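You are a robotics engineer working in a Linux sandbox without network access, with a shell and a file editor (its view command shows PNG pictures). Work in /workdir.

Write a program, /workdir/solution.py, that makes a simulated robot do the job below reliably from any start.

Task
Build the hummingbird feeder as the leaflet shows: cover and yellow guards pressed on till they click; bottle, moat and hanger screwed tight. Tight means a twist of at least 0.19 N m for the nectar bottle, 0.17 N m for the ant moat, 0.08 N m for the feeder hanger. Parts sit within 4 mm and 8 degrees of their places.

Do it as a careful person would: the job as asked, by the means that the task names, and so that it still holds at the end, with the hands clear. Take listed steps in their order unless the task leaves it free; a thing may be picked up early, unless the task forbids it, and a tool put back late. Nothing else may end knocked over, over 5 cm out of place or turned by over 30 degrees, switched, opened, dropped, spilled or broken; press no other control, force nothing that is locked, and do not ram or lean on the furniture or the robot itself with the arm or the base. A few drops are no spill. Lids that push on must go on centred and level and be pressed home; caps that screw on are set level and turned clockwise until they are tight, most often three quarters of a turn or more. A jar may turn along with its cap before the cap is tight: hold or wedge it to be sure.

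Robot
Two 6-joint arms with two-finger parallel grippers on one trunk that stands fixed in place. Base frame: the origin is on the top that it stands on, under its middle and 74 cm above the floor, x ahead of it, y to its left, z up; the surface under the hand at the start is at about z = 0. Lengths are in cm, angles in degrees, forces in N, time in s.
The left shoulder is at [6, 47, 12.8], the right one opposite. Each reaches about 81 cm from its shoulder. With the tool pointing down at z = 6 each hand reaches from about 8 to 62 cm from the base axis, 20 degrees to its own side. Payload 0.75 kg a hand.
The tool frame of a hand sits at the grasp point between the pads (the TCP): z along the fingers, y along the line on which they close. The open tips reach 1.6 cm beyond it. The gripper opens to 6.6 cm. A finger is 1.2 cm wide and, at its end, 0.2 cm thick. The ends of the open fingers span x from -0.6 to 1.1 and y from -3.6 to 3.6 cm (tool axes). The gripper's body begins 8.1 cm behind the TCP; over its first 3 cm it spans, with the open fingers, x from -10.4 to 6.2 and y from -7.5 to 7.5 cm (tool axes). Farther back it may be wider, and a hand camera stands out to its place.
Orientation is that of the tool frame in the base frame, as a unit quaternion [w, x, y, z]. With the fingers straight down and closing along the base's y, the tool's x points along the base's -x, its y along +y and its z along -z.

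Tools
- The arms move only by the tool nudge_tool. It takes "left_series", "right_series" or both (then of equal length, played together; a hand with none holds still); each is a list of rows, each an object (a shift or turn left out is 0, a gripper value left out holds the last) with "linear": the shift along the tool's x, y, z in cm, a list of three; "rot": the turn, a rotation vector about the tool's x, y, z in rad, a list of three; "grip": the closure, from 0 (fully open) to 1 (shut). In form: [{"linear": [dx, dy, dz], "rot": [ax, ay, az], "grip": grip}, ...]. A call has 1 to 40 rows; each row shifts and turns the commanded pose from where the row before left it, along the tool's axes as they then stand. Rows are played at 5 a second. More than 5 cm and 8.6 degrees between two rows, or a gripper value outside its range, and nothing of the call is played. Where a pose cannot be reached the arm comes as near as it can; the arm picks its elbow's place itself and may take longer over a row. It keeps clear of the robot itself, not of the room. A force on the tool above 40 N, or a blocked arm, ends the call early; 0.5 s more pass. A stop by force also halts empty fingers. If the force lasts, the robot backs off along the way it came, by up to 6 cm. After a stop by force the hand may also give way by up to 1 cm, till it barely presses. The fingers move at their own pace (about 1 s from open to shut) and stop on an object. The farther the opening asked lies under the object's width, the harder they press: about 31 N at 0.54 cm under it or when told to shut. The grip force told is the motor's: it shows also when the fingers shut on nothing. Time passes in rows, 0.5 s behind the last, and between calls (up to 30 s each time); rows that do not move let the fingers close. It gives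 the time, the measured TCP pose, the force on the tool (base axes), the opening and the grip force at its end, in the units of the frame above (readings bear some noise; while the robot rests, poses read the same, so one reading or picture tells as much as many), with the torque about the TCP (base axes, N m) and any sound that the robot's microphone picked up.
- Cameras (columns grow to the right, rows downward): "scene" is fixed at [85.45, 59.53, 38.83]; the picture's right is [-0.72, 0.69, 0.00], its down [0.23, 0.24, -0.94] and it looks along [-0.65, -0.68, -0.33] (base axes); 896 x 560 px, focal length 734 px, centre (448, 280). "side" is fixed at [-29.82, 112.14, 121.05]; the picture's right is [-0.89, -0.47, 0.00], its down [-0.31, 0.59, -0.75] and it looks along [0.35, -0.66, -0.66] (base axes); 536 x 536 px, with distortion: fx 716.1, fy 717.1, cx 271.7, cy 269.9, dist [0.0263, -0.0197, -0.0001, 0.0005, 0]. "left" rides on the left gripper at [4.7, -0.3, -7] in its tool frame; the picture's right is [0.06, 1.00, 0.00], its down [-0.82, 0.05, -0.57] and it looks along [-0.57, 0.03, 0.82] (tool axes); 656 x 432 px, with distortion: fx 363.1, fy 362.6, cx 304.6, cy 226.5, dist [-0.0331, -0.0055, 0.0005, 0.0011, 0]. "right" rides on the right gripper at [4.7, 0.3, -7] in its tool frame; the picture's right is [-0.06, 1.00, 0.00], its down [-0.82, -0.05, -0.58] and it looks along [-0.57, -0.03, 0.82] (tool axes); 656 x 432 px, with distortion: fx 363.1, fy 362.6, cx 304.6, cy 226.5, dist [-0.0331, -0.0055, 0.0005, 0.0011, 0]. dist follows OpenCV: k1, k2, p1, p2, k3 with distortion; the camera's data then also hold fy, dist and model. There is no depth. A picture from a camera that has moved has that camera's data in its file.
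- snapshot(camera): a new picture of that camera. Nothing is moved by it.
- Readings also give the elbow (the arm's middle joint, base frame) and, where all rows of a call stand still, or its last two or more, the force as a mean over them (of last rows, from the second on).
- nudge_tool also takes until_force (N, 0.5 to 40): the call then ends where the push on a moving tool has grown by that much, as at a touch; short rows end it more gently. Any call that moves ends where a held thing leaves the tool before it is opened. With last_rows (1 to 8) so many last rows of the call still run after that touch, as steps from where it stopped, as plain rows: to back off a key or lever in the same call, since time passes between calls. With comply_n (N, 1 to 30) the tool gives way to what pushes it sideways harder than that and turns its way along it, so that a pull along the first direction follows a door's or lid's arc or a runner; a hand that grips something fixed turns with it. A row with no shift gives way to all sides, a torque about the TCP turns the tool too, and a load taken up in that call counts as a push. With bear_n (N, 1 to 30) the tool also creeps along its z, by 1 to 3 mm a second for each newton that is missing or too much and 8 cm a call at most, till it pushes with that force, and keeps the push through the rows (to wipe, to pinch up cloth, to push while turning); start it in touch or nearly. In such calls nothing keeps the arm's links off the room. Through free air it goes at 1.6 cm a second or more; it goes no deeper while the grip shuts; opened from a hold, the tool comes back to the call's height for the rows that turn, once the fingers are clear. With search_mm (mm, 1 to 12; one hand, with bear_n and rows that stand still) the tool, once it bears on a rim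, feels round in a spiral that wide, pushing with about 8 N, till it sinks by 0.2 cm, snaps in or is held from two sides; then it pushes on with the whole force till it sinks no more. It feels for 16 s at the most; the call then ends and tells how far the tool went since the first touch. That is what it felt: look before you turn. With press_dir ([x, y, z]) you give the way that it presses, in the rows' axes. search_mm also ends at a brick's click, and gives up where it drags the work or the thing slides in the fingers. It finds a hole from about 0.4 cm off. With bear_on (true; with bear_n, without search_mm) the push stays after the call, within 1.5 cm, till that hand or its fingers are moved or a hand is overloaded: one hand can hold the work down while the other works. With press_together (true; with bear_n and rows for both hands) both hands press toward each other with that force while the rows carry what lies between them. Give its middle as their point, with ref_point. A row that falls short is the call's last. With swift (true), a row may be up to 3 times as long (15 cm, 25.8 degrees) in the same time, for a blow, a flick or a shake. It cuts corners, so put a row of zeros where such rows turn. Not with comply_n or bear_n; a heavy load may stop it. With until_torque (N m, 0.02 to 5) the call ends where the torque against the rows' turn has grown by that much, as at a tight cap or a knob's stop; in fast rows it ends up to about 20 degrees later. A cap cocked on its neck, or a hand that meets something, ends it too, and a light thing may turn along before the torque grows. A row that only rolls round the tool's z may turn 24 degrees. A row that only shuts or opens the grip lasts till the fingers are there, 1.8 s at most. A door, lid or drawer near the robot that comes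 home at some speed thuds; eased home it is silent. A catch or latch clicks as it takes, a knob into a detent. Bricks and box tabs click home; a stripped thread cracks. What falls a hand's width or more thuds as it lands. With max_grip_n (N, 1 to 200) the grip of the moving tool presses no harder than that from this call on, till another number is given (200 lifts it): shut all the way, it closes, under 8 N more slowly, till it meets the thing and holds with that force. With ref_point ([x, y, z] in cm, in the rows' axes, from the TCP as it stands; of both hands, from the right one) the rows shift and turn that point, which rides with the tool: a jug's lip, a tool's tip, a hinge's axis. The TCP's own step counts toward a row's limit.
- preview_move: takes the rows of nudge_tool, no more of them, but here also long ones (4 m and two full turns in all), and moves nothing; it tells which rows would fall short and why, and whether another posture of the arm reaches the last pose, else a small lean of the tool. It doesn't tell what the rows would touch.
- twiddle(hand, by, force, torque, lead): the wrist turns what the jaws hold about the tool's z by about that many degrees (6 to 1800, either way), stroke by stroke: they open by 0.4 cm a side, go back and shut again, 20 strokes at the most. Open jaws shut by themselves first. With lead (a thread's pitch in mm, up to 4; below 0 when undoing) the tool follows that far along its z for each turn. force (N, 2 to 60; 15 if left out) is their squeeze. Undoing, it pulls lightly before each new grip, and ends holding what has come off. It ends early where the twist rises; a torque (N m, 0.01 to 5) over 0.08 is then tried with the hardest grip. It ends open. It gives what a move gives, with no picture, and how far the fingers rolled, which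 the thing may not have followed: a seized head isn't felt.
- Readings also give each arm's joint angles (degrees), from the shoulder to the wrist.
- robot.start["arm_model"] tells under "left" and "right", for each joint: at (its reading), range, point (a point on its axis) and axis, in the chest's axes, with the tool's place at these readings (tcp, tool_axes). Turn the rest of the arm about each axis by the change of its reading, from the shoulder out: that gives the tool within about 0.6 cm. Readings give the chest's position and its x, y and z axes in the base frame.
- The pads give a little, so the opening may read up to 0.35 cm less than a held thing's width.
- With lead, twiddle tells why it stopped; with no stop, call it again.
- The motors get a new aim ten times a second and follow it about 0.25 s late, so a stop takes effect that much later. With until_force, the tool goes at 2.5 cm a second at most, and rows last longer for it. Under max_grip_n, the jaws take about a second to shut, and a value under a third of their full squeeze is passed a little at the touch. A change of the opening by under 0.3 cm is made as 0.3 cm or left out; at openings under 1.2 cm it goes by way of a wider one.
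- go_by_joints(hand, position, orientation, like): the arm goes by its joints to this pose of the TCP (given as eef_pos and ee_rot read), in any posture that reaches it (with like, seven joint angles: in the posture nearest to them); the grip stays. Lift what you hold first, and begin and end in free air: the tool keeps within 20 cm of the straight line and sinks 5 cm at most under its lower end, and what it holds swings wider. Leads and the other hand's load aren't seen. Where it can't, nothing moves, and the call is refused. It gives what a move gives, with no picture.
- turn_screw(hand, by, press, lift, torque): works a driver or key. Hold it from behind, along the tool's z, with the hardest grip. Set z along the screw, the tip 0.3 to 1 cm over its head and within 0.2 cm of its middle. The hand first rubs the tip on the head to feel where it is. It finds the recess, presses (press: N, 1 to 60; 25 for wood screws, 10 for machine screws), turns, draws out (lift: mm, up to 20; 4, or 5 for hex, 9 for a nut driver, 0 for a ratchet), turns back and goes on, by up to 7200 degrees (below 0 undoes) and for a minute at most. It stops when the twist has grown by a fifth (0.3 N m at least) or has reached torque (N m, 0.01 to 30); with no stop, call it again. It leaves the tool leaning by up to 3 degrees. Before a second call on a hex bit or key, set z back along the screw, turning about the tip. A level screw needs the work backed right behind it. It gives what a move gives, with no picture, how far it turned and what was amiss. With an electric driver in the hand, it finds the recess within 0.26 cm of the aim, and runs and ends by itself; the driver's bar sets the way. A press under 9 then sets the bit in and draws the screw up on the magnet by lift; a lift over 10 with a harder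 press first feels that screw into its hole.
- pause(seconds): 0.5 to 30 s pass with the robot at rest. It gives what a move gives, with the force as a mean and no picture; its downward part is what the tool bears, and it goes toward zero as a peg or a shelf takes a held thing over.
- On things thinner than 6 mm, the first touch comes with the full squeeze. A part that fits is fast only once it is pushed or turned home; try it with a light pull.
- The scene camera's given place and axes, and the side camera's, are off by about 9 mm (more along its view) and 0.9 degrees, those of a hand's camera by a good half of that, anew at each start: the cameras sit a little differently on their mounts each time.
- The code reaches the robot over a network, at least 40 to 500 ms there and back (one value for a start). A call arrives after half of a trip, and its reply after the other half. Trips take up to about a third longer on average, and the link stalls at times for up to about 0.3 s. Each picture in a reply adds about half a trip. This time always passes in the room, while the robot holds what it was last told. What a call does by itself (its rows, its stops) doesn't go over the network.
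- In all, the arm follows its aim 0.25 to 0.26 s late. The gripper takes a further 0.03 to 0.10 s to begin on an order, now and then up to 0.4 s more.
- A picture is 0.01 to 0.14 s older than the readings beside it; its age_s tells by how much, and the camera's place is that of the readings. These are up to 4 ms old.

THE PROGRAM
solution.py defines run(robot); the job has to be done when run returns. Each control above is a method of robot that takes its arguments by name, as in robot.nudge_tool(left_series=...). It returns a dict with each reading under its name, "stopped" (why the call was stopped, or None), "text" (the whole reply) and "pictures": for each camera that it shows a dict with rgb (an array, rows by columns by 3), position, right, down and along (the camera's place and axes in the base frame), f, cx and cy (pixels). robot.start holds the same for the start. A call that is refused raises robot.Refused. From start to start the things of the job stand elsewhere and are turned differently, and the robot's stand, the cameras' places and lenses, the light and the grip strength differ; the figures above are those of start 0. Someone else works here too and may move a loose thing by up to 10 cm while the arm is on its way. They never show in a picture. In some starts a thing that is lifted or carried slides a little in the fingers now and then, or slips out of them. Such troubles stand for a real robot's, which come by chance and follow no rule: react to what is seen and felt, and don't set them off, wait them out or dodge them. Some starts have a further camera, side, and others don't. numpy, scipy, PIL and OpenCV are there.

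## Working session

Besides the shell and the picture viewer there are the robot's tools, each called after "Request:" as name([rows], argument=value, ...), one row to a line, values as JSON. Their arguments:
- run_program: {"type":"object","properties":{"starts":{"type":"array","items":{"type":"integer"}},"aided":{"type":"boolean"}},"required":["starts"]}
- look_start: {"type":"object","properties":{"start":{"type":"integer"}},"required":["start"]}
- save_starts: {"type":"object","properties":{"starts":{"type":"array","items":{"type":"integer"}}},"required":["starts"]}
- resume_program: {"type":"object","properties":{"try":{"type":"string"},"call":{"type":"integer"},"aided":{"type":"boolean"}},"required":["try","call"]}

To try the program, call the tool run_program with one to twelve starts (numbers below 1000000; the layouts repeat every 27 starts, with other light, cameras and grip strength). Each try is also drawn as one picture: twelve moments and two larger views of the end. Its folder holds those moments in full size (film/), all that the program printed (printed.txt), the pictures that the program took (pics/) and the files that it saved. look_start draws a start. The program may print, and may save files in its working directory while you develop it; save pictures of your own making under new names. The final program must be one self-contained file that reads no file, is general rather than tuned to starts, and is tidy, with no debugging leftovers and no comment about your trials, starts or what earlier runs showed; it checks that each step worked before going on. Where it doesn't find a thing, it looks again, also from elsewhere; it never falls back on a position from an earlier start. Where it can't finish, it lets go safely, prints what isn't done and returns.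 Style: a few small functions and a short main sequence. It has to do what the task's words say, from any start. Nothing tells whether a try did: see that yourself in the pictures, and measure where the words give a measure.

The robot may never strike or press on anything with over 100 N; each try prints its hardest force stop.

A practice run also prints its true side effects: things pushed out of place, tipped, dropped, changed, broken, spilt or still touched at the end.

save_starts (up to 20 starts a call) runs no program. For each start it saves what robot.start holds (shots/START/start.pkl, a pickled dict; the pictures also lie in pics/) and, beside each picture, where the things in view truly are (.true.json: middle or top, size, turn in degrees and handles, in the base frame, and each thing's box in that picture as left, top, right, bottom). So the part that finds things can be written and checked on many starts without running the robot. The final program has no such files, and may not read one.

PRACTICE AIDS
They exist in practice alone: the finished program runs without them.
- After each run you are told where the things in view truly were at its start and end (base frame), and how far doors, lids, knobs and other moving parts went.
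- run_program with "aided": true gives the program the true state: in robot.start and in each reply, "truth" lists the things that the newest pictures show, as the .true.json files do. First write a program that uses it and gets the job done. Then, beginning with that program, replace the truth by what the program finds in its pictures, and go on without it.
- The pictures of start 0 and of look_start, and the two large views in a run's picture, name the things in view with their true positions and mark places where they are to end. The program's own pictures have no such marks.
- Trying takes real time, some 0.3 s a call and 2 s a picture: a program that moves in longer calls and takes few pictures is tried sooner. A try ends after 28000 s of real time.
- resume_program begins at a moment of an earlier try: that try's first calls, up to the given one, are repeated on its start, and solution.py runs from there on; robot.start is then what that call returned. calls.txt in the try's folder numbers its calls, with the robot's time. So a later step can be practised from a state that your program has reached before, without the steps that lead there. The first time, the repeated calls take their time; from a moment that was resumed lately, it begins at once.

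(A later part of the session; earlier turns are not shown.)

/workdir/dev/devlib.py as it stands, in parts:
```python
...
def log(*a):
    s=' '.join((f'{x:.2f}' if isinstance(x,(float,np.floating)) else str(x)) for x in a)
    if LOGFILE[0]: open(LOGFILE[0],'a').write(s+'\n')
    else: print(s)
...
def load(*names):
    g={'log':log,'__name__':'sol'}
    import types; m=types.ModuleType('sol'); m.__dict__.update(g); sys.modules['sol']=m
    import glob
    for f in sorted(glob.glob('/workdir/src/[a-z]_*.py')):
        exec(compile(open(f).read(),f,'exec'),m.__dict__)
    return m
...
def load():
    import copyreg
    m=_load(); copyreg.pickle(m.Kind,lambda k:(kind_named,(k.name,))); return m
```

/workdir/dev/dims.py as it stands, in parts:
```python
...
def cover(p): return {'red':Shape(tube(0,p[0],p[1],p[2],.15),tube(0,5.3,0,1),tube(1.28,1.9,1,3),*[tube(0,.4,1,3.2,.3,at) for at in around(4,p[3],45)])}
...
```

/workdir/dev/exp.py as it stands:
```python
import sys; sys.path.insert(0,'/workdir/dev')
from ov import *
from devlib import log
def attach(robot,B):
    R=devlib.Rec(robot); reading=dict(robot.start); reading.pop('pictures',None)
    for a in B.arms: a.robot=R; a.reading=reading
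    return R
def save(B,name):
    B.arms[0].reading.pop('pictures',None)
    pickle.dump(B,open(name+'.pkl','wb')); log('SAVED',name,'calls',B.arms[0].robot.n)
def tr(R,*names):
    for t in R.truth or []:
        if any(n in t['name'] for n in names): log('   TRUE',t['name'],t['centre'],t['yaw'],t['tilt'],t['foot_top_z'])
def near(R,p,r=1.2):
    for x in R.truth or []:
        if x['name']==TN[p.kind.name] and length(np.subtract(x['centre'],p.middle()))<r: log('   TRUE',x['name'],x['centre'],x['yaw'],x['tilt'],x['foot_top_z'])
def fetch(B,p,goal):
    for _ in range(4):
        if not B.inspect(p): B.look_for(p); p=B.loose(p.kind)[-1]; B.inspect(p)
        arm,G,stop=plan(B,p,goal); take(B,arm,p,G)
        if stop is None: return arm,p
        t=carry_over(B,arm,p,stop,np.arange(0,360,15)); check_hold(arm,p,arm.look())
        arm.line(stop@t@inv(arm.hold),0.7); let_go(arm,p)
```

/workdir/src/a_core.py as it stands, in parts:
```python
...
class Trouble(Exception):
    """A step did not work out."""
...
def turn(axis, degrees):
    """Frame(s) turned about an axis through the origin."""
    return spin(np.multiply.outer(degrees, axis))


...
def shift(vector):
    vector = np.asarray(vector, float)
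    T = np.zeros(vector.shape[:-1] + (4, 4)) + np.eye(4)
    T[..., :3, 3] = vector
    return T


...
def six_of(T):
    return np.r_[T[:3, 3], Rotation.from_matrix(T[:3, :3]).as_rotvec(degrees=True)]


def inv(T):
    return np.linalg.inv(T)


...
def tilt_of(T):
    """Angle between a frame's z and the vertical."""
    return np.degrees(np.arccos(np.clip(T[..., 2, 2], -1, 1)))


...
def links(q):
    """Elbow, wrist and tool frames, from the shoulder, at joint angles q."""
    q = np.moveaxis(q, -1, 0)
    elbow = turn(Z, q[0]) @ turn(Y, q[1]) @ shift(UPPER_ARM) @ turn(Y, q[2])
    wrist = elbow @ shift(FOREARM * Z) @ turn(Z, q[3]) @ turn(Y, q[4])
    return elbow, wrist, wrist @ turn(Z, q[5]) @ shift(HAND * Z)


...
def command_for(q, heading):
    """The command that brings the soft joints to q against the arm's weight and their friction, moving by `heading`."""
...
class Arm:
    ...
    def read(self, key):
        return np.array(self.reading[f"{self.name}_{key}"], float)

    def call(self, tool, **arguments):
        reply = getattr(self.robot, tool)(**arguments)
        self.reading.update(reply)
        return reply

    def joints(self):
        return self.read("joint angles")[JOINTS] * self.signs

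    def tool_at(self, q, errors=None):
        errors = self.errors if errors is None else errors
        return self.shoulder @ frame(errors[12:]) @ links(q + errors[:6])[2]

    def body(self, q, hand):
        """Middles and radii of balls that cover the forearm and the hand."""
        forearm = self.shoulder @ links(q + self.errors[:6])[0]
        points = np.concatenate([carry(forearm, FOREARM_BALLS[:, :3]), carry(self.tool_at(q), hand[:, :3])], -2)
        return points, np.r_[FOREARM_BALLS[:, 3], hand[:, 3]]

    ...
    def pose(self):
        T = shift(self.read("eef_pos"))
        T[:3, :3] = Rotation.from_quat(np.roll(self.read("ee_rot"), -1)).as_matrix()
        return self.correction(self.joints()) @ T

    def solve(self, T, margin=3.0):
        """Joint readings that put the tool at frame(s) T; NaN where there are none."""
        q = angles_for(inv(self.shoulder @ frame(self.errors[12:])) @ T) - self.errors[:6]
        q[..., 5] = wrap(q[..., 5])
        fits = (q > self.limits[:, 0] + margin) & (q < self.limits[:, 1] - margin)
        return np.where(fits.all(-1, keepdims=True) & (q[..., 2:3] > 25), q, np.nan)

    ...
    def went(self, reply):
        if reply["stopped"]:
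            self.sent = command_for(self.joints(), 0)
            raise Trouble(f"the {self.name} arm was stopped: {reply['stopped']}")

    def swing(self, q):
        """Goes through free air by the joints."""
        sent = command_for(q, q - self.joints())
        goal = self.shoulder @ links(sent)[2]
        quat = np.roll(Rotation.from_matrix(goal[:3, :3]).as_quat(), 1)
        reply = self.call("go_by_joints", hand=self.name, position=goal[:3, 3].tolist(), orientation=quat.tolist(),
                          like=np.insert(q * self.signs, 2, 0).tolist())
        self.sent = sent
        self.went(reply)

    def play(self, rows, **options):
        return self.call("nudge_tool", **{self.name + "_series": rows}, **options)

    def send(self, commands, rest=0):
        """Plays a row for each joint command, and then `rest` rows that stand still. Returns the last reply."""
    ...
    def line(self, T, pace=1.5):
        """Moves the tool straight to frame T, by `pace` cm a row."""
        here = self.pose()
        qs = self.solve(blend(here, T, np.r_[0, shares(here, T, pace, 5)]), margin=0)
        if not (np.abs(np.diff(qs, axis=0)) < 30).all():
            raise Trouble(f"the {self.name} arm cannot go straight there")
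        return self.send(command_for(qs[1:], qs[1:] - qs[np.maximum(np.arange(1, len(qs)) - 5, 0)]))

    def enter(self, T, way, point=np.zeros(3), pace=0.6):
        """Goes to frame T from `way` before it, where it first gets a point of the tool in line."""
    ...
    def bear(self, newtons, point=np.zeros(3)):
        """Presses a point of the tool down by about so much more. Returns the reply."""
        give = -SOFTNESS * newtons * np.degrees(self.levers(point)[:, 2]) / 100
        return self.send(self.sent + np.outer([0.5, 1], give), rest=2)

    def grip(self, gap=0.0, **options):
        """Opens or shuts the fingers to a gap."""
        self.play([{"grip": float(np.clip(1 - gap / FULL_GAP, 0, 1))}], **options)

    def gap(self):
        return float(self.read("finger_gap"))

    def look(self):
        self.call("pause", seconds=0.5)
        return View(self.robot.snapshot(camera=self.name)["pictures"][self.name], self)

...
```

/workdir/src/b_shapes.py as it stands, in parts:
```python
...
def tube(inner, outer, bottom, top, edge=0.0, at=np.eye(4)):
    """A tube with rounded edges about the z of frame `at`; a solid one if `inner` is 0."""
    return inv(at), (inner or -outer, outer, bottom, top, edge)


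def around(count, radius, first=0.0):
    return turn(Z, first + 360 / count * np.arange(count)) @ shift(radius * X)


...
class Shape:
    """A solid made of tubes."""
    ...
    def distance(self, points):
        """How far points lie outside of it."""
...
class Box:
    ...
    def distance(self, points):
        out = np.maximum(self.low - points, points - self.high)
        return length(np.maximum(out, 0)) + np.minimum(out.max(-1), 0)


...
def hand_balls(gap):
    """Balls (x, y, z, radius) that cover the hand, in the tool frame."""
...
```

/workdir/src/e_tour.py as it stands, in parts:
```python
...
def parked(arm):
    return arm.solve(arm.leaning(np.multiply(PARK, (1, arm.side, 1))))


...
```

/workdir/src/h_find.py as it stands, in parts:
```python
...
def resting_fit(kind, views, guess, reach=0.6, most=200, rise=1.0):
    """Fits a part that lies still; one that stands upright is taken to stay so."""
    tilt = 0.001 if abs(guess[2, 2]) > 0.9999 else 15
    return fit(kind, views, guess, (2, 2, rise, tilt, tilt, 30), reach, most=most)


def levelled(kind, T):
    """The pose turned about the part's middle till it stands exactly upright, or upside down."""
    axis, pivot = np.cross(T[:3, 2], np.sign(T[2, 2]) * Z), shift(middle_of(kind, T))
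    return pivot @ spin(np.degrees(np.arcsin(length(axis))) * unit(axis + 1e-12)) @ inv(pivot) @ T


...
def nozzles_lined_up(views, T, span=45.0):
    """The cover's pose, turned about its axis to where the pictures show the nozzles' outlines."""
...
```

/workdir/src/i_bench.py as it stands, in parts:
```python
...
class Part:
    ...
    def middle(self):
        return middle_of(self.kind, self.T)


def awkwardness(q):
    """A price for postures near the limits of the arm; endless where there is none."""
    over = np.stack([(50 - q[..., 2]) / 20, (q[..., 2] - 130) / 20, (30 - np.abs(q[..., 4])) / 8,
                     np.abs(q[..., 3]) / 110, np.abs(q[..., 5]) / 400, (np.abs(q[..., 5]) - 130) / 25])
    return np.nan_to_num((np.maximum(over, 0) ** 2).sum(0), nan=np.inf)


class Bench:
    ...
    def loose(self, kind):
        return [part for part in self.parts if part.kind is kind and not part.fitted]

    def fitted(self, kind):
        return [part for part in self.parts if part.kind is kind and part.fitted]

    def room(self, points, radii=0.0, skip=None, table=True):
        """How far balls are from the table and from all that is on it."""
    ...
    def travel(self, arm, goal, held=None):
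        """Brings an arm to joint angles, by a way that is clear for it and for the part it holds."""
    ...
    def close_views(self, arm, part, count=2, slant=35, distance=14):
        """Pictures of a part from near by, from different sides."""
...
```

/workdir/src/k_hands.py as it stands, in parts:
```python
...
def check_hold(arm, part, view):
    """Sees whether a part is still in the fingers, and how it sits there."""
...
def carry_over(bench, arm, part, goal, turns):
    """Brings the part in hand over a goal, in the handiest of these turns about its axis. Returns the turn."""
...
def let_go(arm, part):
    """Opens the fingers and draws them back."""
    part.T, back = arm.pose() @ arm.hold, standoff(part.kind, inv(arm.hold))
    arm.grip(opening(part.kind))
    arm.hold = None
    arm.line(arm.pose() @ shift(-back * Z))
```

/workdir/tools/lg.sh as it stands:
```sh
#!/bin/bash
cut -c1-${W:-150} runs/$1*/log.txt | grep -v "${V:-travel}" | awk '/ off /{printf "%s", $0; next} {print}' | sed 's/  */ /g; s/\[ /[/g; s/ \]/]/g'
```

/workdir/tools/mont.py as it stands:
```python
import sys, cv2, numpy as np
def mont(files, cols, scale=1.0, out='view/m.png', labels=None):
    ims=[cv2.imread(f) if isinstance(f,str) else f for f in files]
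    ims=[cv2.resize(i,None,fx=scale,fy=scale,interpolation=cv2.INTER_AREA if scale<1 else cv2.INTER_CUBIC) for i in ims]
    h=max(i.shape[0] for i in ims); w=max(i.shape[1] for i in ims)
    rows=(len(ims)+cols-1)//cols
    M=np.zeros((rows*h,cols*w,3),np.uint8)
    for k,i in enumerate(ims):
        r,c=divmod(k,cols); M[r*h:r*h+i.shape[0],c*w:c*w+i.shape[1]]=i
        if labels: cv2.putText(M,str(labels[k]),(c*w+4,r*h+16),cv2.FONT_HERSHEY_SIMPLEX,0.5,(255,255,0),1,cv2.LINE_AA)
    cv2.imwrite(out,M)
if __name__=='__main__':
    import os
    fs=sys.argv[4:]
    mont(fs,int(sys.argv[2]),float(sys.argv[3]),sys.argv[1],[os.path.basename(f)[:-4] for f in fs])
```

```bash
cd /workdir; V=zzz W=200 tools/lg.sh 015 | tail -32 | grep -v 'bear\|hold bee'; tail -22 runs/015_start27/calls_full.txt | grep -- '---\|left_joint\|left_eef\|right_eef' | cut -c1-400; rm -f view/m.png; python3 tools/mont.py view/m.png 2 0.8 $(ls runs/015_start27/pics/*left.png | tail -2) $(ls runs/015_start27/film/* | tail -2)
```

```text
 travel left [-61.63 39.78 54.46 0.76 70.02 -9.68] 1 0
 confirm cover 0.66 [-0.1 -0.06 0. -0. 0. -0.05]
[29.33 -3.77 2.35] 23.93
 TRUE feeder cover [29.5, -3.6, 4.0] -64.00 0 [2.4, 5.7]
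 TRUE bee guard [34.3, -5.1, 9.1] -26.00 1 [8.3, 9.9]
est [34.05 -5.26 9.15] [34.01 -5.57 4.75]
 off [-0.12 0.01 -0.21] off [-0.07 -0.03 -0.01]down [0.08 -0.12 0.29] [0.3 0.2 4.]
 [174 nudge_tool] | heard: snap
 travel left [-61.3 25.96 75.81 -0.82 54.36 -1.05] 1 0
 travel left [-81.21 39.76 65.26 48.07 74.28 -94.89] 1 0
RESULT 0.71 [0.13 -0.17 0.13] 4.88 3.00
 TRUE bee guard [34.3, -5.5, 5.6] -26.00 0 [4.8, 6.4]
SAVED cb calls 185
 travel left [-52.26 35.62 52.94 22.13 92.74 -90.85] 1 0
 travel left [-6.52 29.92 73.68 -50.14 83.16 -76.51] 1 0
inspect nectar bottle 0.77 moved [-0.12 0.07 0.13] tilt 89.83 at [50.39 15.91 2.75]
plan nectar bottle left pitch -75 cost 3.92 stop None
 travel left [-42.46 46.11 46.59 13.81 91.01 55.75] 2 0
 confirm nectar bottle 0.90 [-0.02 -0.09 0.02 -0.63 0.4 0.02]
 off [-0.01 0.1 -0.15] at grasp [-0.06 -0.01 -0.12 -0.24 -0.2 0.26] [0.7 -0.5 1.6]
 gripped 5.24 32.8 [0.1 -2.4 4.2]
 hold nectar bottle 0.99 gap 5.24 [0.01 0.1 -0.03 0.56 -0.14 -0.27]
 TRUE nectar bottle [50.4, 16.2, 6.1] 6.00 90 [3.3, 8.8]
 travel left [-72.81 13.96 115.28 -48.08 -31.55 37.36] 2 0
 REFUSED go_by_joints it found no way there; nothing moved
--- 202 snapshot {'camera': 'left'}
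--- 203 go_by_joints {'hand': 'left', 'position': [36.44842956964027, -5.440100657398332, 19.961700285601985], 'orientation': [0.40284992214706933, 0.6494729471429606, 0.6254372130286077, -0.1572422453240398], 'like': [57.05370138567726, 21.8800123236705, 0.0, 82.59066709142351, 16.991086228200228, 28.27425754820107, -46.62931434478327]}
left_eef_pos: [36.59, -5.45, 17.58]
left_joint angles: [57.2, 22.3, 0.0, 82.2, 16.5, 28.5, -46.3]
right_eef_pos: [24.17, -44.96, 24.16]
```

View /workdir/view/m.png

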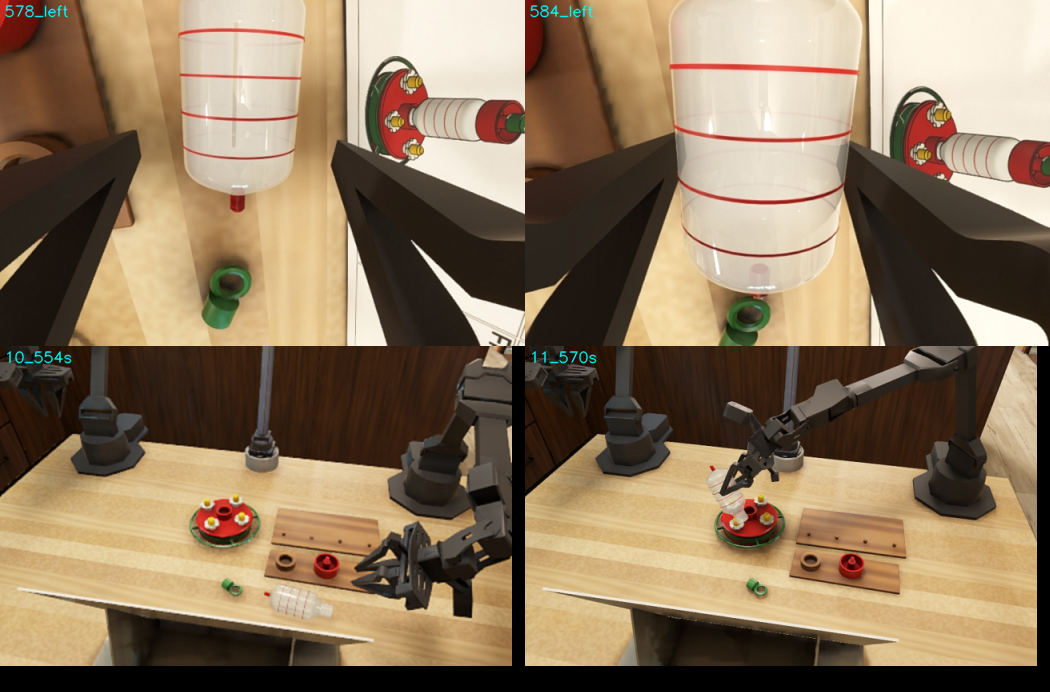

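```bash
cd /workdir; cat > solution.py <<'E'
import sys; sys.path.insert(0,'/workdir/dev')
from exp import *
def run(robot):
    B=pickle.load(open('/workdir/runs/015_start27/cb.pkl','rb')); R=attach(robot,B); arm=B.arms[0]
    goal=np.array([-72.81,13.96,115.28,-48.08,-31.55,37.36]); q0=arm.joints(); arm.sent=command_for(q0,0)
    log(arm.tool_at(goal)[:3,3],arm.tool_at(goal)[:3,2])
    s=six_of(inv(arm.pose())@arm.tool_at(goal)); r=R.preview_move(left_series=[{'linear':s[:3].tolist(),'rot':np.radians(s[3:]).tolist()}]); log(r['text'][:600])
    for f in (.25,.5,.6,.75,.9,1):
        try: arm.swing(q0+f*(goal-q0)); log(f,'ok',arm.joints(),q0+f*(goal-q0))
        except robot.Refused as e: log(f,e)
E
```

```text
(no output)
```

Request:
resume_program(try="015_start27", call=532)

```text
start 27: the program ran to its end; ended at 576 s after 7 calls; force stops 0; side effects: feeder bottle is still touched; picture: runs/016_start27/film.png
truly, at the start (base frame, cm): feeder basin middle [29.5, -3.5, 1.5], turned -90.0 degrees; perch ring middle [28.4, -23.7, 0.8], turned -83.0 degrees; plastic flower middle [8.8, -0.9, 0.8], turned -61.0 degrees; plastic flower middle [30.2, 23.9, 1.5], turned -89.0 degrees; plastic flower middle [21.9, 16.1, 1.5], turned 48.0 degrees; plastic flower middle [12.1, -7.6, 0.8], turned 31.0 degrees; feeder cover middle [44.5, -14.0, 1.6], turned -90.0 degrees; bee guard middle [36.4, 37.3, 0.8], turned 127.0 degrees; bee guard middle [24.3, 28.4, 1.5], turned -4.0 degrees; bee guard middle [19.1, 3.7, 0.8], turned 107.0 degrees; bee guard middle [39.4, -4.5, 0.8], turned -81.0 degrees; nectar bottle middle [50.5, 16.3, 2.7], turned -98.0 degrees; ant moat middle [39.5, 21.2, 2.7], turned -90.0 degrees; feeder hanger middle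 [48.3, 2.9, 1.1], turned 153.0 degrees; bottle board middle [39.5, 20.0, 1.2], turned -90.0 degrees; flower board middle [26.7, 20.6, 0.8], turned -89.0 degrees
truly, at the end (base frame, cm): feeder basin middle [26.5, -4.7, 1.5], turned -104.0 degrees; perch ring middle [26.6, -4.7, 1.5], turned -75.0 degrees; plastic flower middle [23.8, -8.8, 4.4], turned -62.0 degrees; plastic flower middle [29.3, -0.5, 4.4], turned -95.0 degrees; plastic flower middle [22.4, -1.9, 4.4], turned 27.0 degrees; plastic flower middle [30.7, -7.5, 4.4], turned 5.0 degrees; feeder cover middle [26.5, -4.7, 4.0], turned -78.0 degrees; bee guard middle [29.3, -0.5, 5.6], turned 71.0 degrees; bee guard middle [24.3, 28.6, 1.5], turned -4.0 degrees; bee guard middle [22.4, -2.0, 5.6], turned 93.0 degrees; bee guard middle [23.8, -8.9, 5.6], turned -80.0 degrees; nectar bottle middle [31.2, -4.0, 10.4], turned 151.0 degrees; ant moat middle [39.5, 21.2, 2.7], turned -90.0 degrees; feeder hanger middle [48.3, 2.9, 1.1], turned 153.0 degrees; flower board middle [26.8, 20.7, 0.8], turned -89.0 degrees; bottle board middle [39.5, 20.0, 1.2], turned -90.0 degrees
```

```bash
cd /workdir; W=700 tools/lg.sh 016
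```

```text
[28.51 -2.93 16.23] [0.62 -0.74 -0.26]
left hand would fall short: row 1 (row 1: the arm can't take that pose from this posture; short by 4.7 cm and 25.0 degrees; another posture of the arm reaches the last pose)
0.25 ok [-61.1 20.5 90.3 -23.7 13.4 44.1] [-61.03 20.14 90.69 -24.77 13.19 44.59]
0.50 ok [-64.6 18.1 98.3 -29.8 -1.5 39.7] [-64.95 18.08 98.89 -32.54 -1.73 42.18]
0.60 ok [-66.3 17.1 101.6 -37.8 -7.9 44.] [-66.53 17.26 102.17 -35.65 -7.69 41.22]
0.75 ok [-68.2 15.7 106.5 -40.2 -16.8 40.2] [-68.88 16.02 107.09 -40.31 -16.64 39.77]
0.90 ok [-70.7 14.3 111.2 -45.4 -26.1 39.] [-71.24 14.78 112. -44.97 -25.59 38.32]
1 ok [-72.4 13.4 114.6 -47.9 -32.4 37.6] [-72.81 13.96 115.28 -48.08 -31.55 37.36]
```

```bash
cd /workdir; ls runs/016_start27/film | tr '\n' ' '; grep 'time_s\|left_eef\|left_finger\|left_ft' runs/016_start27/calls_full.txt | paste - - - - ; rm -f view/m.png; python3 - <<'E'
import sys,glob,cv2; sys.path.insert(0,'tools')
from mont import mont
fs=sorted(glob.glob('runs/016_start27/film/*'))[-12:]
mont([cv2.imread(f)[60:300,180:480] for f in fs[::2]+fs[-1:]],4,1.1,labels=[f[-12:] for f in fs[::2]+fs[-1:]])
E
```

```text
00_345s.png 01_364s.png 02_384s.png 03_405s.png 04_428s.png 05_451s.png 06_451s.png 07_476s.png 08_503s.png 09_530s.png 10_559s.png 11_576s.png time_s: 571.5	left_eef_pos: [33.76, -7.08, 17.34]	left_ft_force: [2.8, -2.7, -0.2]	left_finger_gap: 0.62
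time_s: 572.6	left_eef_pos: [31.97, -7.0, 17.71]	left_ft_force: [2.5, -2.4, 1.8]	left_finger_gap: 0.62
time_s: 573.5	left_eef_pos: [31.37, -6.54, 17.69]	left_ft_force: [1.8, -2.2, 0.5]	left_finger_gap: 0.62
time_s: 574.5	left_eef_pos: [30.9, -5.27, 17.67]	left_ft_force: [2.4, -2.5, 2.2]	left_finger_gap: 0.63
time_s: 575.5	left_eef_pos: [30.31, -3.61, 17.57]	left_ft_force: [2.5, -1.4, 4.8]	left_finger_gap: 0.63
time_s: 576.4	left_eef_pos: [29.95, -2.19, 17.41]	left_ft_force: [1.0, -1.0, 4.1]	left_finger_gap: 0.62
```

View /workdir/view/m.png

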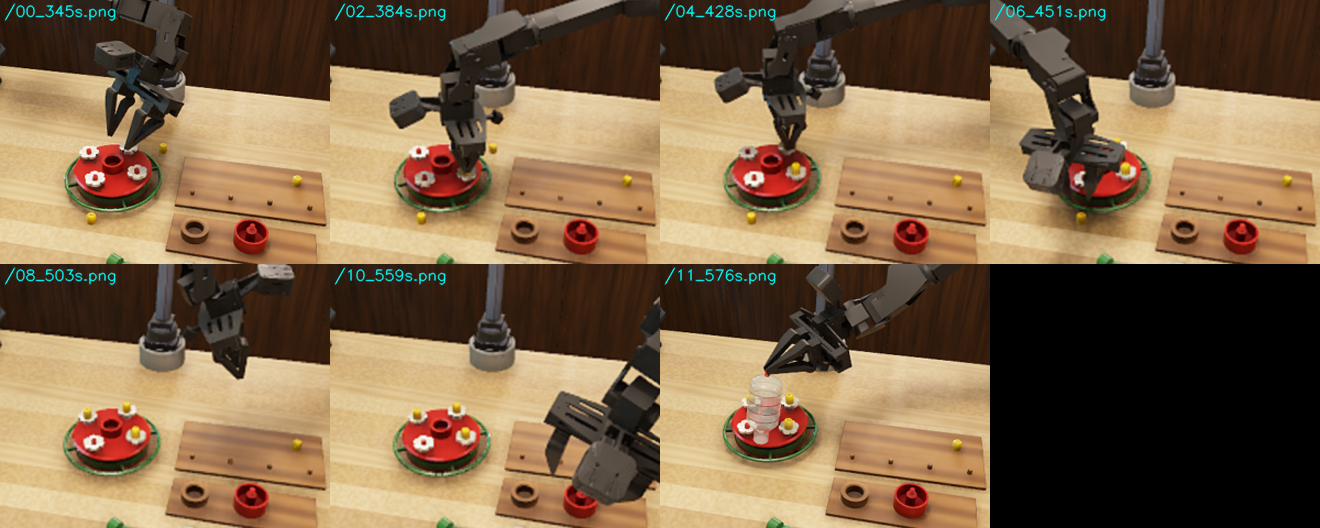

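```bash
cd /workdir; python3 - <<'E'
p='src/a_core.py'; s=open(p).read()
a=s.index('    def swing(self'); b=s.index('    def play(self')
s=s[:a]+'''    def swing(self, q, halvings=3):
        """Goes through free air by the joints; in shorter legs if the whole way is refused."""
        sent = command_for(q, q - self.joints())
        goal = self.shoulder @ links(sent)[2]
        quat = np.roll(Rotation.from_matrix(goal[:3, :3]).as_quat(), 1)
        try:
            reply = self.call("go_by_joints", hand=self.name, position=goal[:3, 3].tolist(), orientation=quat.tolist(),
                              like=np.insert(q * self.signs, 2, 0).tolist())
        except self.robot.Refused:
            if not halvings:
                raise Trouble(f"the {self.name} arm cannot go there") from None
            self.swing((self.joints() + q) / 2, halvings - 1)
            return self.swing(q, halvings - 1)
        self.sent = sent
        self.went(reply)

'''+s[b:]
open(p,'w').write(s)
E
cat > solution.py <<'E'
import sys; sys.path.insert(0,'/workdir/dev')
from exp import *
def run(robot):
    B=pickle.load(open('/workdir/runs/010_start27/cf.pkl','rb')); R=attach(robot,B)
    cov=B.fitted(COVER)[0]; vs=B.close_views(B.arms[1],cov); T,q=resting_fit(COVER,vs,levelled(COVER,cov.T),rise=0.02); cov.T=nozzles_lined_up(vs,T,5)
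    p=B.loose(BOTTLE)[0]; goal=cov.T@shift(2.0*Z); arm,p=fetch(B,p,goal); near(R,p,3)
    t=carry_over(B,arm,p,goal,np.arange(0,360,15)); v=arm.look(); check_hold(arm,p,v); near(R,p,3); log('est',p.middle(),tilt_of(p.T)); near(R,cov); log(cov.T[:3,3])
    tool=goal@t@inv(arm.hold); tip=arm.hold[:3,3]
    arm.enter(tool,-1.3*Z,tip,0.4); log('down',(arm.pose()@arm.hold)[:3,3],arm.read('ft_force'))
    for k in range(5):
        r=arm.bear(4,tip); log('bear',(arm.pose()@arm.hold)[:3,3],arm.read('mean force'),arm.gap())
        if arm.read('mean force')[2]>6: break
    check_hold(arm,p,arm.look()); near(R,p,3)
    arm.bear(-4*(k+1),tip); let_go(arm,p); 
    vs=B.close_views(arm,p,slant=60); T,q=fit(BOTTLE,vs,p.T,(1,1,1,10,10,10),.6); log('RESULT',q,T[:3,3],tilt_of(T)); p.T=T; p.fitted=True; near(R,p)
    arm=B.arms[1]; B.use(arm); arm.grip(6.6); B.travel(arm,parked(arm))
    save(B,'cc')
E
```

```text
(no output)
```

Request:
resume_program(try="010_start27", call=329, aided=true)

```text
start 27: the program ran to its end; ended at 404 s after 50 calls; force stops 0; side effects: none; picture: runs/017_start27/film.png
truly, at the start (base frame, cm): feeder basin middle [29.5, -3.5, 1.5], turned -90.0 degrees; perch ring middle [28.4, -23.7, 0.8], turned -83.0 degrees; plastic flower middle [8.8, -0.9, 0.8], turned -61.0 degrees; plastic flower middle [30.2, 23.9, 1.5], turned -89.0 degrees; plastic flower middle [21.9, 16.1, 1.5], turned 48.0 degrees; plastic flower middle [12.1, -7.6, 0.8], turned 31.0 degrees; feeder cover middle [44.5, -14.0, 1.6], turned -90.0 degrees; bee guard middle [36.4, 37.3, 0.8], turned 127.0 degrees; bee guard middle [24.3, 28.4, 1.5], turned -4.0 degrees; bee guard middle [19.1, 3.7, 0.8], turned 107.0 degrees; bee guard middle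 [39.4, -4.5, 0.8], turned -81.0 degrees; nectar bottle middle [50.5, 16.3, 2.7], turned -98.0 degrees; ant moat middle [39.5, 21.2, 2.7], turned -90.0 degrees; feeder hanger middle [48.3, 2.9, 1.1], turned 153.0 degrees; bottle board middle [39.5, 20.0, 1.2], turned -90.0 degrees; flower board middle [26.7, 20.6, 0.8], turned -89.0 degrees
truly, at the end (base frame, cm): feeder basin middle [29.5, -3.3, 1.5], turned -90.0 degrees; perch ring middle [29.6, -3.3, 1.5], turned -62.0 degrees; plastic flower middle [27.9, -8.0, 4.4], turned -48.0 degrees; plastic flower middle [31.3, 1.4, 4.4], turned -82.0 degrees; plastic flower middle [24.9, -1.6, 4.4], turned 40.0 degrees; plastic flower middle [34.2, -5.1, 4.4], turned -7.0 degrees; feeder cover middle [29.5, -3.3, 4.0], turned -65.0 degrees; bee guard middle [36.4, 37.3, 0.8], turned 127.0 degrees; bee guard middle [24.3, 28.6, 1.5], turned -4.0 degrees; bee guard middle [19.1, 3.7, 0.8], turned 107.0 degrees; bee guard middle [39.4, -4.5, 0.8], turned -81.0 degrees; nectar bottle middle [29.5, -3.3, 10.9], turned 111.0 degrees; ant moat middle [39.5, 21.2, 2.7], turned -90.0 degrees; feeder hanger middle [48.3, 2.9, 1.1], turned 153.0 degrees; flower board middle [26.8, 20.7, 0.8], turned -89.0 degrees; bottle board middle [39.5, 20.0, 1.2], turned -90.0 degrees
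```

```bash
cd /workdir; tools/lg.sh 017
```

```text
inspect nectar bottle 0.86 moved [-0.13 0.08 0.15] tilt 89.73 at [50.38 15.92 2.76]
plan nectar bottle left pitch -90 cost 5.10 stop None
 confirm nectar bottle 0.92 [-0.03 0.04 0.03 0.04 0.53 -0.08]
 off [-0.04 -0.05 -0.24] at grasp [-0.01 0.09 -0.13 -0.36 -0. 0.05] [1. -0.2 0.]
 gripped 5.25 33.0 [-1. 0.7 3.8]
 hold nectar bottle 0.96 gap 5.25 [-0.11 0.1 0.06 -0.75 -1.34 0.34]
 TRUE nectar bottle [50.6, 16.3, 6.0] -11.00 90 [3.1, 8.9]
 REFUSED go_by_joints it found no way there; nothing moved
 hold nectar bottle 1.32 gap 5.25 [-0.01 0.04 -0.09 -0.7 0.58 0.03]
 TRUE nectar bottle [29.6, -3.2, 14.4] 112.00 1 [7.7, 21.2]
est [29.37 -3.43 14.5] 0.56
 TRUE feeder cover [29.6, -3.3, 4.0] -65.00 0 [2.4, 5.7]
[29.4 -3.57 2.37]
 off [-0.02 0.06 -0.13]down [29.46 -3.61 4.43] [0. -0.7 0.6]
bear [29.41 -3.58 4.3] [0.91 -1.49 3.69] 5.25
bear [29.39 -3.58 4.29] [1.3 -1.93 7.51] 5.25
 hold nectar bottle 1.35 gap 5.25 [0.07 -0.01 -0.05 0.35 0.12 -0.03]
 TRUE nectar bottle [29.5, -3.3, 10.9] 111.00 0 [4.2, 17.6]
RESULT 0.67 [29.6 -3.59 4.24] 1.51
 TRUE nectar bottle [29.5, -3.3, 10.9] 111.00 0 [4.2, 17.6]
SAVED cc calls 49
```

```bash
cd /workdir; cat >> dev/exp.py <<'E'
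def tz(R,*names):
    return ' '.join('%s %s y%d t%d z%s'%(n,t['centre'][:2],t['yaw'],t['tilt'],t['foot_top_z'][0]) for n in names for t in R.truth or [] if n in t['name'] and 'board' not in t['name'])
def axial(B,arm,p,h,q6):
    T=shift(p.T[:3,3]+(h+1.15)*Z)@turn(Z,np.arange(0,360,5))@TOOL_DOWN; q=arm.solve(T); return T[np.nanargmin(np.abs(q[:,5]-q6))]
E
cat > solution.py <<'E'
import sys; sys.path.insert(0,'/workdir/dev')
from exp import *
def run(robot):
    B=pickle.load(open('/workdir/runs/017_start27/cc.pkl','rb')); R=attach(robot,B); arm=B.arms[1]
    p=B.fitted(BOTTLE)[0]; p.T=shift([29.36,-3.57,4.2]); T=axial(B,arm,p,9,-165)
    B.travel(arm,arm.solve(shift(6*Z)@T)); R.snapshot(camera='scene'); arm.enter(T,-4*Z); arm.grip(); log(arm.gap(),arm.read('ft_force'),arm.read('moment'))
    arm.bear(5)
    for k in range(22):
        arm.send([arm.sent+[0,0,0,0,0,15]],rest=1); log(k,'q6 %.1f lag %.1f'%(arm.joints()[5],arm.sent[5]-arm.joints()[5]),'z %.2f'%arm.pose()[2,3],arm.read('ft_force'),arm.read('moment')[2],tz(R,'bottle','cover','basin'))
        if abs(arm.read('moment')[2])>0.45: break
    save(B,'cd')
E
```

```text
(no output)
```

Request:
resume_program(try="017_start27", call=379, aided=true)

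```text
refused: call: 1 to 378 in that try
```

```bash
cd /workdir; W=200 tools/lg.sh 018 | sed 's/\[29[^]]*\]//g'
```

```text
cut: 'runs/018*/log.txt': No such file or directory
```

Request:
resume_program(try="017_start27", call=378, aided=true)

```text
start 27: the program ran to its end; ended at 440 s after 28 calls; force stops 0; side effects: feeder bottle is still touched; picture: runs/018_start27/film.png
truly, at the start (base frame, cm): feeder basin middle [29.5, -3.5, 1.5], turned -90.0 degrees; perch ring middle [28.4, -23.7, 0.8], turned -83.0 degrees; plastic flower middle [8.8, -0.9, 0.8], turned -61.0 degrees; plastic flower middle [30.2, 23.9, 1.5], turned -89.0 degrees; plastic flower middle [21.9, 16.1, 1.5], turned 48.0 degrees; plastic flower middle [12.1, -7.6, 0.8], turned 31.0 degrees; feeder cover middle [44.5, -14.0, 1.6], turned -90.0 degrees; bee guard middle [36.4, 37.3, 0.8], turned 127.0 degrees; bee guard middle [24.3, 28.4, 1.5], turned -4.0 degrees; bee guard middle [19.1, 3.7, 0.8], turned 107.0 degrees; bee guard middle [39.4, -4.5, 0.8], turned -81.0 degrees; nectar bottle middle [50.5, 16.3, 2.7], turned -98.0 degrees; ant moat middle [39.5, 21.2, 2.7], turned -90.0 degrees; feeder hanger middle [48.3, 2.9, 1.1], turned 153.0 degrees; bottle board middle [39.5, 20.0, 1.2], turned -90.0 degrees; flower board middle [26.7, 20.6, 0.8], turned -89.0 degrees
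truly, at the end (base frame, cm): feeder basin middle [29.3, -3.5, 1.5], turned 77.0 degrees; perch ring middle [29.2, -3.5, 1.5], turned 106.0 degrees; plastic flower middle [31.9, 0.7, 4.4], turned 119.0 degrees; plastic flower middle [26.5, -7.8, 4.4], turned 86.0 degrees; plastic flower middle [33.4, -6.3, 4.4], turned -152.0 degrees; plastic flower middle [25.1, -0.8, 4.4], turned 161.0 degrees; feeder cover middle [29.3, -3.5, 4.0], turned 102.0 degrees; bee guard middle [36.4, 37.3, 0.8], turned 127.0 degrees; bee guard middle [24.3, 28.6, 1.5], turned -4.0 degrees; bee guard middle [19.1, 3.7, 0.8], turned 107.0 degrees; bee guard middle [39.4, -4.5, 0.8], turned -81.0 degrees; nectar bottle middle [29.3, -3.5, 10.8], turned 142.0 degrees; ant moat middle [39.5, 21.2, 2.7], turned -90.0 degrees; feeder hanger middle [48.3, 2.9, 1.1], turned 153.0 degrees; flower board middle [26.8, 20.7, 0.8], turned -89.0 degrees; bottle board middle [39.5, 20.0, 1.2], turned -90.0 degrees
```

```bash
cd /workdir; W=200 tools/lg.sh 018 | sed 's/\[29[^]]*\]//g'
```

```text
 off [-0.07 -0.01 0.14]5.25 [2.7 4. 3.1] [-0.19 -0.05 0.]
0 q6 -149.2 lag 0.3 z 14.62 [1.5 1.7 2.4] 0.08 bottle  y97 t0 z4.2 cover  y-67 t0 z2.4 basin  y-92 t0 z0.0
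1 q6 -134.5 lag 0.6 z 14.60 [3.1 3.5 5.8] 0.08 bottle  y82 t0 z4.2 cover  y-67 t0 z2.4 basin  y-92 t0 z0.0
2 q6 -119.1 lag 0.2 z 14.60 [1.3 1.1 2.9] 0.08 bottle  y67 t0 z4.2 cover  y-67 t0 z2.4 basin  y-92 t0 z0.0
3 q6 -104.3 lag 0.4 z 14.57 [-0.5 -0.3 -0.3] 0.04 bottle  y52 t0 z4.2 cover  y-77 t0 z2.4 basin  y-102 t0 z0.0
4 q6 -89.2 lag 0.3 z 14.55 [-0.3 -0.2 0.1] 0.01 bottle  y37 t0 z4.2 cover  y-85 t0 z2.4 basin  y-110 t0 z0.0
5 q6 -74.3 lag 0.4 z 14.57 [-0.7 -2.8 -0.8] 0.04 bottle  y22 t0 z4.2 cover  y-95 t0 z2.4 basin  y-121 t0 z0.0
6 q6 -59.2 lag 0.3 z 14.56 [-0.9 -2.9 0.4] 0.05 bottle  y7 t0 z4.2 cover  y-106 t0 z2.4 basin  y-132 t0 z0.0
7 q6 -44.1 lag 0.2 z 14.56 [-1.4 -2.4 -0.4] 0.03 bottle  y-8 t0 z4.2 cover  y-116 t0 z2.4 basin  y-142 t0 z0.0
8 q6 -29.2 lag 0.3 z 14.56 [-0.3 -1.6 0.] 0.06 bottle  y-23 t0 z4.2 cover  y-130 t0 z2.4 basin  y-156 t0 z0.0
9 q6 -14.1 lag 0.2 z 14.55 [0.1 0.5 0.5] 0.11 bottle  y-38 t0 z4.2 cover  y-144 t0 z2.4 basin  y-169 t0 z0.0
10 q6 0.8 lag 0.3 z 14.51 [-2.9 -2.2 0.3] 0.09 bottle  y-53 t0 z4.2 cover  y-149 t0 z2.4 basin  y-175 t0 z0.0
11 q6 15.7 lag 0.4 z 14.51 [-1.1 -1.8 0.4] 0.07 bottle  y-68 t0 z4.2 cover  y-161 t0 z2.4 basin  y174 t0 z0.0
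12 q6 30.9 lag 0.2 z 14.51 [-0.7 0.1 0.2] 0.07 bottle  y-83 t0 z4.2 cover  y-173 t0 z2.4 basin  y161 t0 z0.0
13 q6 45.7 lag 0.4 z 14.51 [0.1 -0.4 0.6] 0.04 bottle  y-98 t0 z4.2 cover  y177 t0 z2.4 basin  y152 t0 z0.0
14 q6 60.8 lag 0.3 z 14.50 [0.3 0.9 0.8] 0.06 bottle  y-113 t0 z4.1 cover  y168 t0 z2.4 basin  y143 t0 z0.0
15 q6 75.7 lag 0.4 z 14.50 [-1.8 -0.9 0.] 0.05 bottle  y-128 t0 z4.1 cover  y158 t0 z2.4 basin  y133 t0 z0.0
16 q6 91.0 lag 0.1 z 14.50 [0.3 -1.8 -0.6] 0.05 bottle  y-143 t0 z4.1 cover  y147 t0 z2.4 basin  y122 t0 z0.0
17 q6 105.9 lag 0.2 z 14.50 [-0.5 0.7 0.5] 0.05 bottle  y-158 t0 z4.1 cover  y139 t0 z2.4 basin  y113 t0 z0.0
18 q6 120.8 lag 0.3 z 14.49 [0.9 0.8 1.4] 0.06 bottle  y-173 t0 z4.1 cover  y131 t0 z2.4 basin  y106 t0 z0.0
19 q6 135.6 lag 0.5 z 14.49 [0.5 1.4 1.7] 0.09 bottle  y172 t0 z4.1 cover  y123 t0 z2.4 basin  y98 t0 z0.0
20 q6 151.0 lag 0.1 z 14.48 [-1.4 -1.2 -0.1] 0.06 bottle  y157 t0 z4.1 cover  y114 t0 z2.4 basin  y88 t0 z0.0
21 q6 165.7 lag 0.4 z 14.48 [-0.4 -0.4 0.3] 0.07 bottle  y142 t0 z4.1 cover  y102 t0 z2.4 basin  y77 t0 z0.0
SAVED cd calls 28
```

```bash
cd /workdir; cat >> src/k_hands.py <<'E'


def bear_down(arm, newtons, point, click=False):
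    """Presses a point of the tool down till the force is felt, or a click is heard. Returns whether one was."""
    felt = 0.0
    for _ in range(14):
        reply = arm.bear(np.clip(newtons + 2 - felt, 3, 7), point)
        felt = arm.read("mean force")[2]
        log('    bear', felt, arm.pose()[:3, 3])  # DEV
        if click and heard_click(reply):
            return True
        if felt > newtons:
            break
    return False


def heard_click(reply):
    return any(line.startswith("heard") and ("snap" in line or "click" in line) for line in reply["text"].splitlines())


SWEPT = Shape(tube(0, 7.5, 0, 30), tube(0, 12, 6.5, 30))    # by a hand that rolls, from its tool point up
TIP = np.array([0.35, 0, 1.6])


def steady(bench, arm, cover, other_tool):
    """Presses shut fingers on the cover's rim so that the feeder cannot spin, out of the other hand's way."""
    spots = cover.T @ around(4, 5.6) @ shift(1.45 * Z)
    slants = turn(Z, np.arange(-60, 61, 15))[:, None, None] @ turn(Y, np.arange(20, 70, 8))[:, None] @ turn(Z, np.arange(0, 360, 45))
    tools = (spots[:, None] @ slants.reshape(-1, 4, 4) @ TOOL_DOWN @ shift(-TIP)).reshape(-1, 4, 4)
    q = arm.solve(np.stack([tools, tools @ shift(-5 * Z)], 1))
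    cost = awkwardness(q).max(1) + (tilt_of(tools @ TOOL_DOWN) / 50) ** 2
    hand = hand_balls(0)
    for best in np.argsort(cost)[:np.isfinite(cost).sum()]:
        points, radii = arm.body(q[best], hand[hand[:, 2] < 1])
        if min(bench.room(points, radii).min() - 0.2, (SWEPT.distance(points - other_tool[:3, 3]) - radii).min() - 1.5) > 0:
            break
    else:
        raise Trouble("the feeder cannot be held")
    log('steady', q[best, 0], tilt_of(tools[best] @ TOOL_DOWN), cost[best])  # DEV
    bench.use(arm)
    arm.grip()
    bench.travel(arm, q[best, 1])
    arm.line(shift(0.5 * Z) @ tools[best])
    arm.line(shift(-0.2 * Z) @ tools[best], 0.4)
    bear_down(arm, 12, TIP)
E
cat > solution.py <<'E'
import sys; sys.path.insert(0,'/workdir/dev')
from exp import *
def run(robot):
    B=pickle.load(open('/workdir/runs/017_start27/cc.pkl','rb')); R=attach(robot,B); arm=B.arms[1]
    p=B.fitted(BOTTLE)[0]; p.T=shift([29.36,-3.57,4.2]); T=axial(B,arm,p,9,-165); R.snapshot(camera='scene')
    steady(B,B.arms[0],B.fitted(COVER)[0],T)
    B.travel(arm,arm.solve(shift(6*Z)@T)); arm.enter(T,-4*Z); save(B,'cd'); done=False
    for stroke in range(4):
        arm.grip(); arm.bear(4)
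        while arm.joints()[5]<160:
            m=arm.read('moment')[2]
            arm.send([arm.sent+[0,0,0,0,0,30 if m<.14 else 5]],rest=1); log('q6 %.1f lag %.1f'%(arm.joints()[5],arm.sent[5]-arm.joints()[5]),'z %.2f'%arm.pose()[2,3],arm.read('ft_force')[2],arm.read('moment')[2],tz(R,'bottle','cover','basin'))
            if abs(arm.read('moment')[2])>0.8 or R.n>75: return
        arm.bear(-4); arm.grip(6.6); arm.send([arm.sent-[0,0,0,0,0,20*k] for k in range(1,17)])
E
```

```text
(no output)
```

Request:
resume_program(try="017_start27", call=378, aided=true)

```text
start 27: the program crashed; ended at 404 s after 1 calls; force stops 0; side effects: none; picture: runs/019_start27/film.png
truly, at the start (base frame, cm): feeder basin middle [29.5, -3.5, 1.5], turned -90.0 degrees; perch ring middle [28.4, -23.7, 0.8], turned -83.0 degrees; plastic flower middle [8.8, -0.9, 0.8], turned -61.0 degrees; plastic flower middle [30.2, 23.9, 1.5], turned -89.0 degrees; plastic flower middle [21.9, 16.1, 1.5], turned 48.0 degrees; plastic flower middle [12.1, -7.6, 0.8], turned 31.0 degrees; feeder cover middle [44.5, -14.0, 1.6], turned -90.0 degrees; bee guard middle [36.4, 37.3, 0.8], turned 127.0 degrees; bee guard middle [24.3, 28.4, 1.5], turned -4.0 degrees; bee guard middle [19.1, 3.7, 0.8], turned 107.0 degrees; bee guard middle [39.4, -4.5, 0.8], turned -81.0 degrees; nectar bottle middle [50.5, 16.3, 2.7], turned -98.0 degrees; ant moat middle [39.5, 21.2, 2.7], turned -90.0 degrees; feeder hanger middle [48.3, 2.9, 1.1], turned 153.0 degrees; bottle board middle [39.5, 20.0, 1.2], turned -90.0 degrees; flower board middle [26.7, 20.6, 0.8], turned -89.0 degrees
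truly, at the end (base frame, cm): feeder basin middle [29.5, -3.4, 1.5], turned -90.0 degrees; perch ring middle [29.6, -3.3, 1.5], turned -62.0 degrees; plastic flower middle [27.8, -8.0, 4.4], turned -48.0 degrees; plastic flower middle [31.2, 1.4, 4.4], turned -82.0 degrees; plastic flower middle [24.8, -1.6, 4.4], turned 41.0 degrees; plastic flower middle [34.2, -5.1, 4.4], turned -6.0 degrees; feeder cover middle [29.5, -3.4, 4.0], turned -65.0 degrees; bee guard middle [36.4, 37.3, 0.8], turned 127.0 degrees; bee guard middle [24.3, 28.6, 1.5], turned -4.0 degrees; bee guard middle [19.1, 3.7, 0.8], turned 107.0 degrees; bee guard middle [39.4, -4.5, 0.8], turned -81.0 degrees; nectar bottle middle [29.5, -3.4, 10.9], turned 111.0 degrees; ant moat middle [39.5, 21.2, 2.7], turned -90.0 degrees; feeder hanger middle [48.3, 2.9, 1.1], turned 153.0 degrees; flower board middle [26.8, 20.7, 0.8], turned -89.0 degrees; bottle board middle [39.5, 20.0, 1.2], turned -90.0 degrees
Traceback (most recent call last):
  File "solution.py", line 6, in run
    steady(B,B.arms[0],B.fitted(COVER)[0],T)
    ~~~~~~^^^^^^^^^^^^^^^^^^^^^^^^^^^^^^^^^^
  File "/workdir/src/k_hands.py", line 94, in steady
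    raise Trouble("the feeder cannot be held")
sol.Trouble: the feeder cannot be held
```

```bash
cd /workdir; W=200 tools/lg.sh 019 | sed 's/\[29[^]]*\]//g; s/t0 z2.4 basin//; s/t0 z0.0//'
```

```text
cut: 'runs/019*/log.txt': No such file or directory
```

```bash
cd /workdir; python3 - <<'E'
p='src/k_hands.py'; s=open(p).read()
s=s.replace("SWEPT = Shape(tube(0, 7.5, 0, 30), tube(0, 12, 6.5, 30))    # by a hand that rolls, from its tool point up","SWEPT = Shape(*[tube(0, radius, low, 30) for radius, low in ((4.5, -1.6), (5.7, 1), (7, 3), (8.2, 7), (11, 9))])   # by a rolling hand")
a=s.index("    hand = hand_balls(0)"); b=s.index("    log('steady'")
s=s[:a]+'''    left, hand = np.isfinite(cost), hand_balls(0)
    points, radii = arm.body(q[left, 0], hand[hand[:, 2] < 0.5])
    apart, free = (SWEPT.distance(points - other_tool[:3, 3]) - radii).min(-1), bench.room(points, radii).min(-1)
    cost[left] += np.where((apart < 0.7) | (free < 0.1), np.inf, np.maximum(4 - apart, 0) ** 2 / 2)
    best = cost.argmin()
    log('apart', np.sort(apart[free > 0.1])[-3:], apart[cost[left].argmin()])  # DEV
    if not np.isfinite(cost[best]):
        raise Trouble("the feeder cannot be held")
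'''+s[b:]
open(p,'w').write(s)
E
sed -i 's/axial(B,arm,p,9,/axial(B,arm,p,9.5,/' solution.py
```

```text
(no output)
```

Request:
resume_program(try="017_start27", call=378, aided=true)

```text
start 27: the program ran to its end; ended at 540 s after 76 calls; force stops 0; side effects: feeder bottle is still touched; feeder perch is still touched; picture: runs/020_start27/film.png
truly, at the start (base frame, cm): feeder basin middle [29.5, -3.5, 1.5], turned -90.0 degrees; perch ring middle [28.4, -23.7, 0.8], turned -83.0 degrees; plastic flower middle [8.8, -0.9, 0.8], turned -61.0 degrees; plastic flower middle [30.2, 23.9, 1.5], turned -89.0 degrees; plastic flower middle [21.9, 16.1, 1.5], turned 48.0 degrees; plastic flower middle [12.1, -7.6, 0.8], turned 31.0 degrees; feeder cover middle [44.5, -14.0, 1.6], turned -90.0 degrees; bee guard middle [36.4, 37.3, 0.8], turned 127.0 degrees; bee guard middle [24.3, 28.4, 1.5], turned -4.0 degrees; bee guard middle [19.1, 3.7, 0.8], turned 107.0 degrees; bee guard middle [39.4, -4.5, 0.8], turned -81.0 degrees; nectar bottle middle [50.5, 16.3, 2.7], turned -98.0 degrees; ant moat middle [39.5, 21.2, 2.7], turned -90.0 degrees; feeder hanger middle [48.3, 2.9, 1.1], turned 153.0 degrees; bottle board middle [39.5, 20.0, 1.2], turned -90.0 degrees; flower board middle [26.7, 20.6, 0.8], turned -89.0 degrees
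truly, at the end (base frame, cm): feeder basin middle [29.0, -3.1, 1.6], turned -120.0 degrees; perch ring middle [28.9, -3.1, 1.5], turned 116.0 degrees; plastic flower middle [25.2, -6.4, 4.5], turned -78.0 degrees; plastic flower middle [32.8, 0.2, 4.4], turned -111.0 degrees; plastic flower middle [25.7, 0.7, 4.5], turned 11.0 degrees; plastic flower middle [32.2, -7.0, 4.4], turned -36.0 degrees; feeder cover middle [29.0, -3.1, 4.1], turned -94.0 degrees; bee guard middle [36.4, 37.3, 0.8], turned 127.0 degrees; bee guard middle [24.3, 28.6, 1.5], turned -4.0 degrees; bee guard middle [19.1, 3.7, 0.8], turned 107.0 degrees; bee guard middle [39.4, -4.5, 0.8], turned -81.0 degrees; nectar bottle middle [29.1, -3.2, 10.4], turned 82.0 degrees; ant moat middle [39.5, 21.2, 2.7], turned -90.0 degrees; feeder hanger middle [48.3, 2.9, 1.1], turned 153.0 degrees; bottle board middle [39.5, 20.0, 1.2], turned -90.0 degrees; flower board middle [26.8, 20.7, 0.8], turned -89.0 degrees
```

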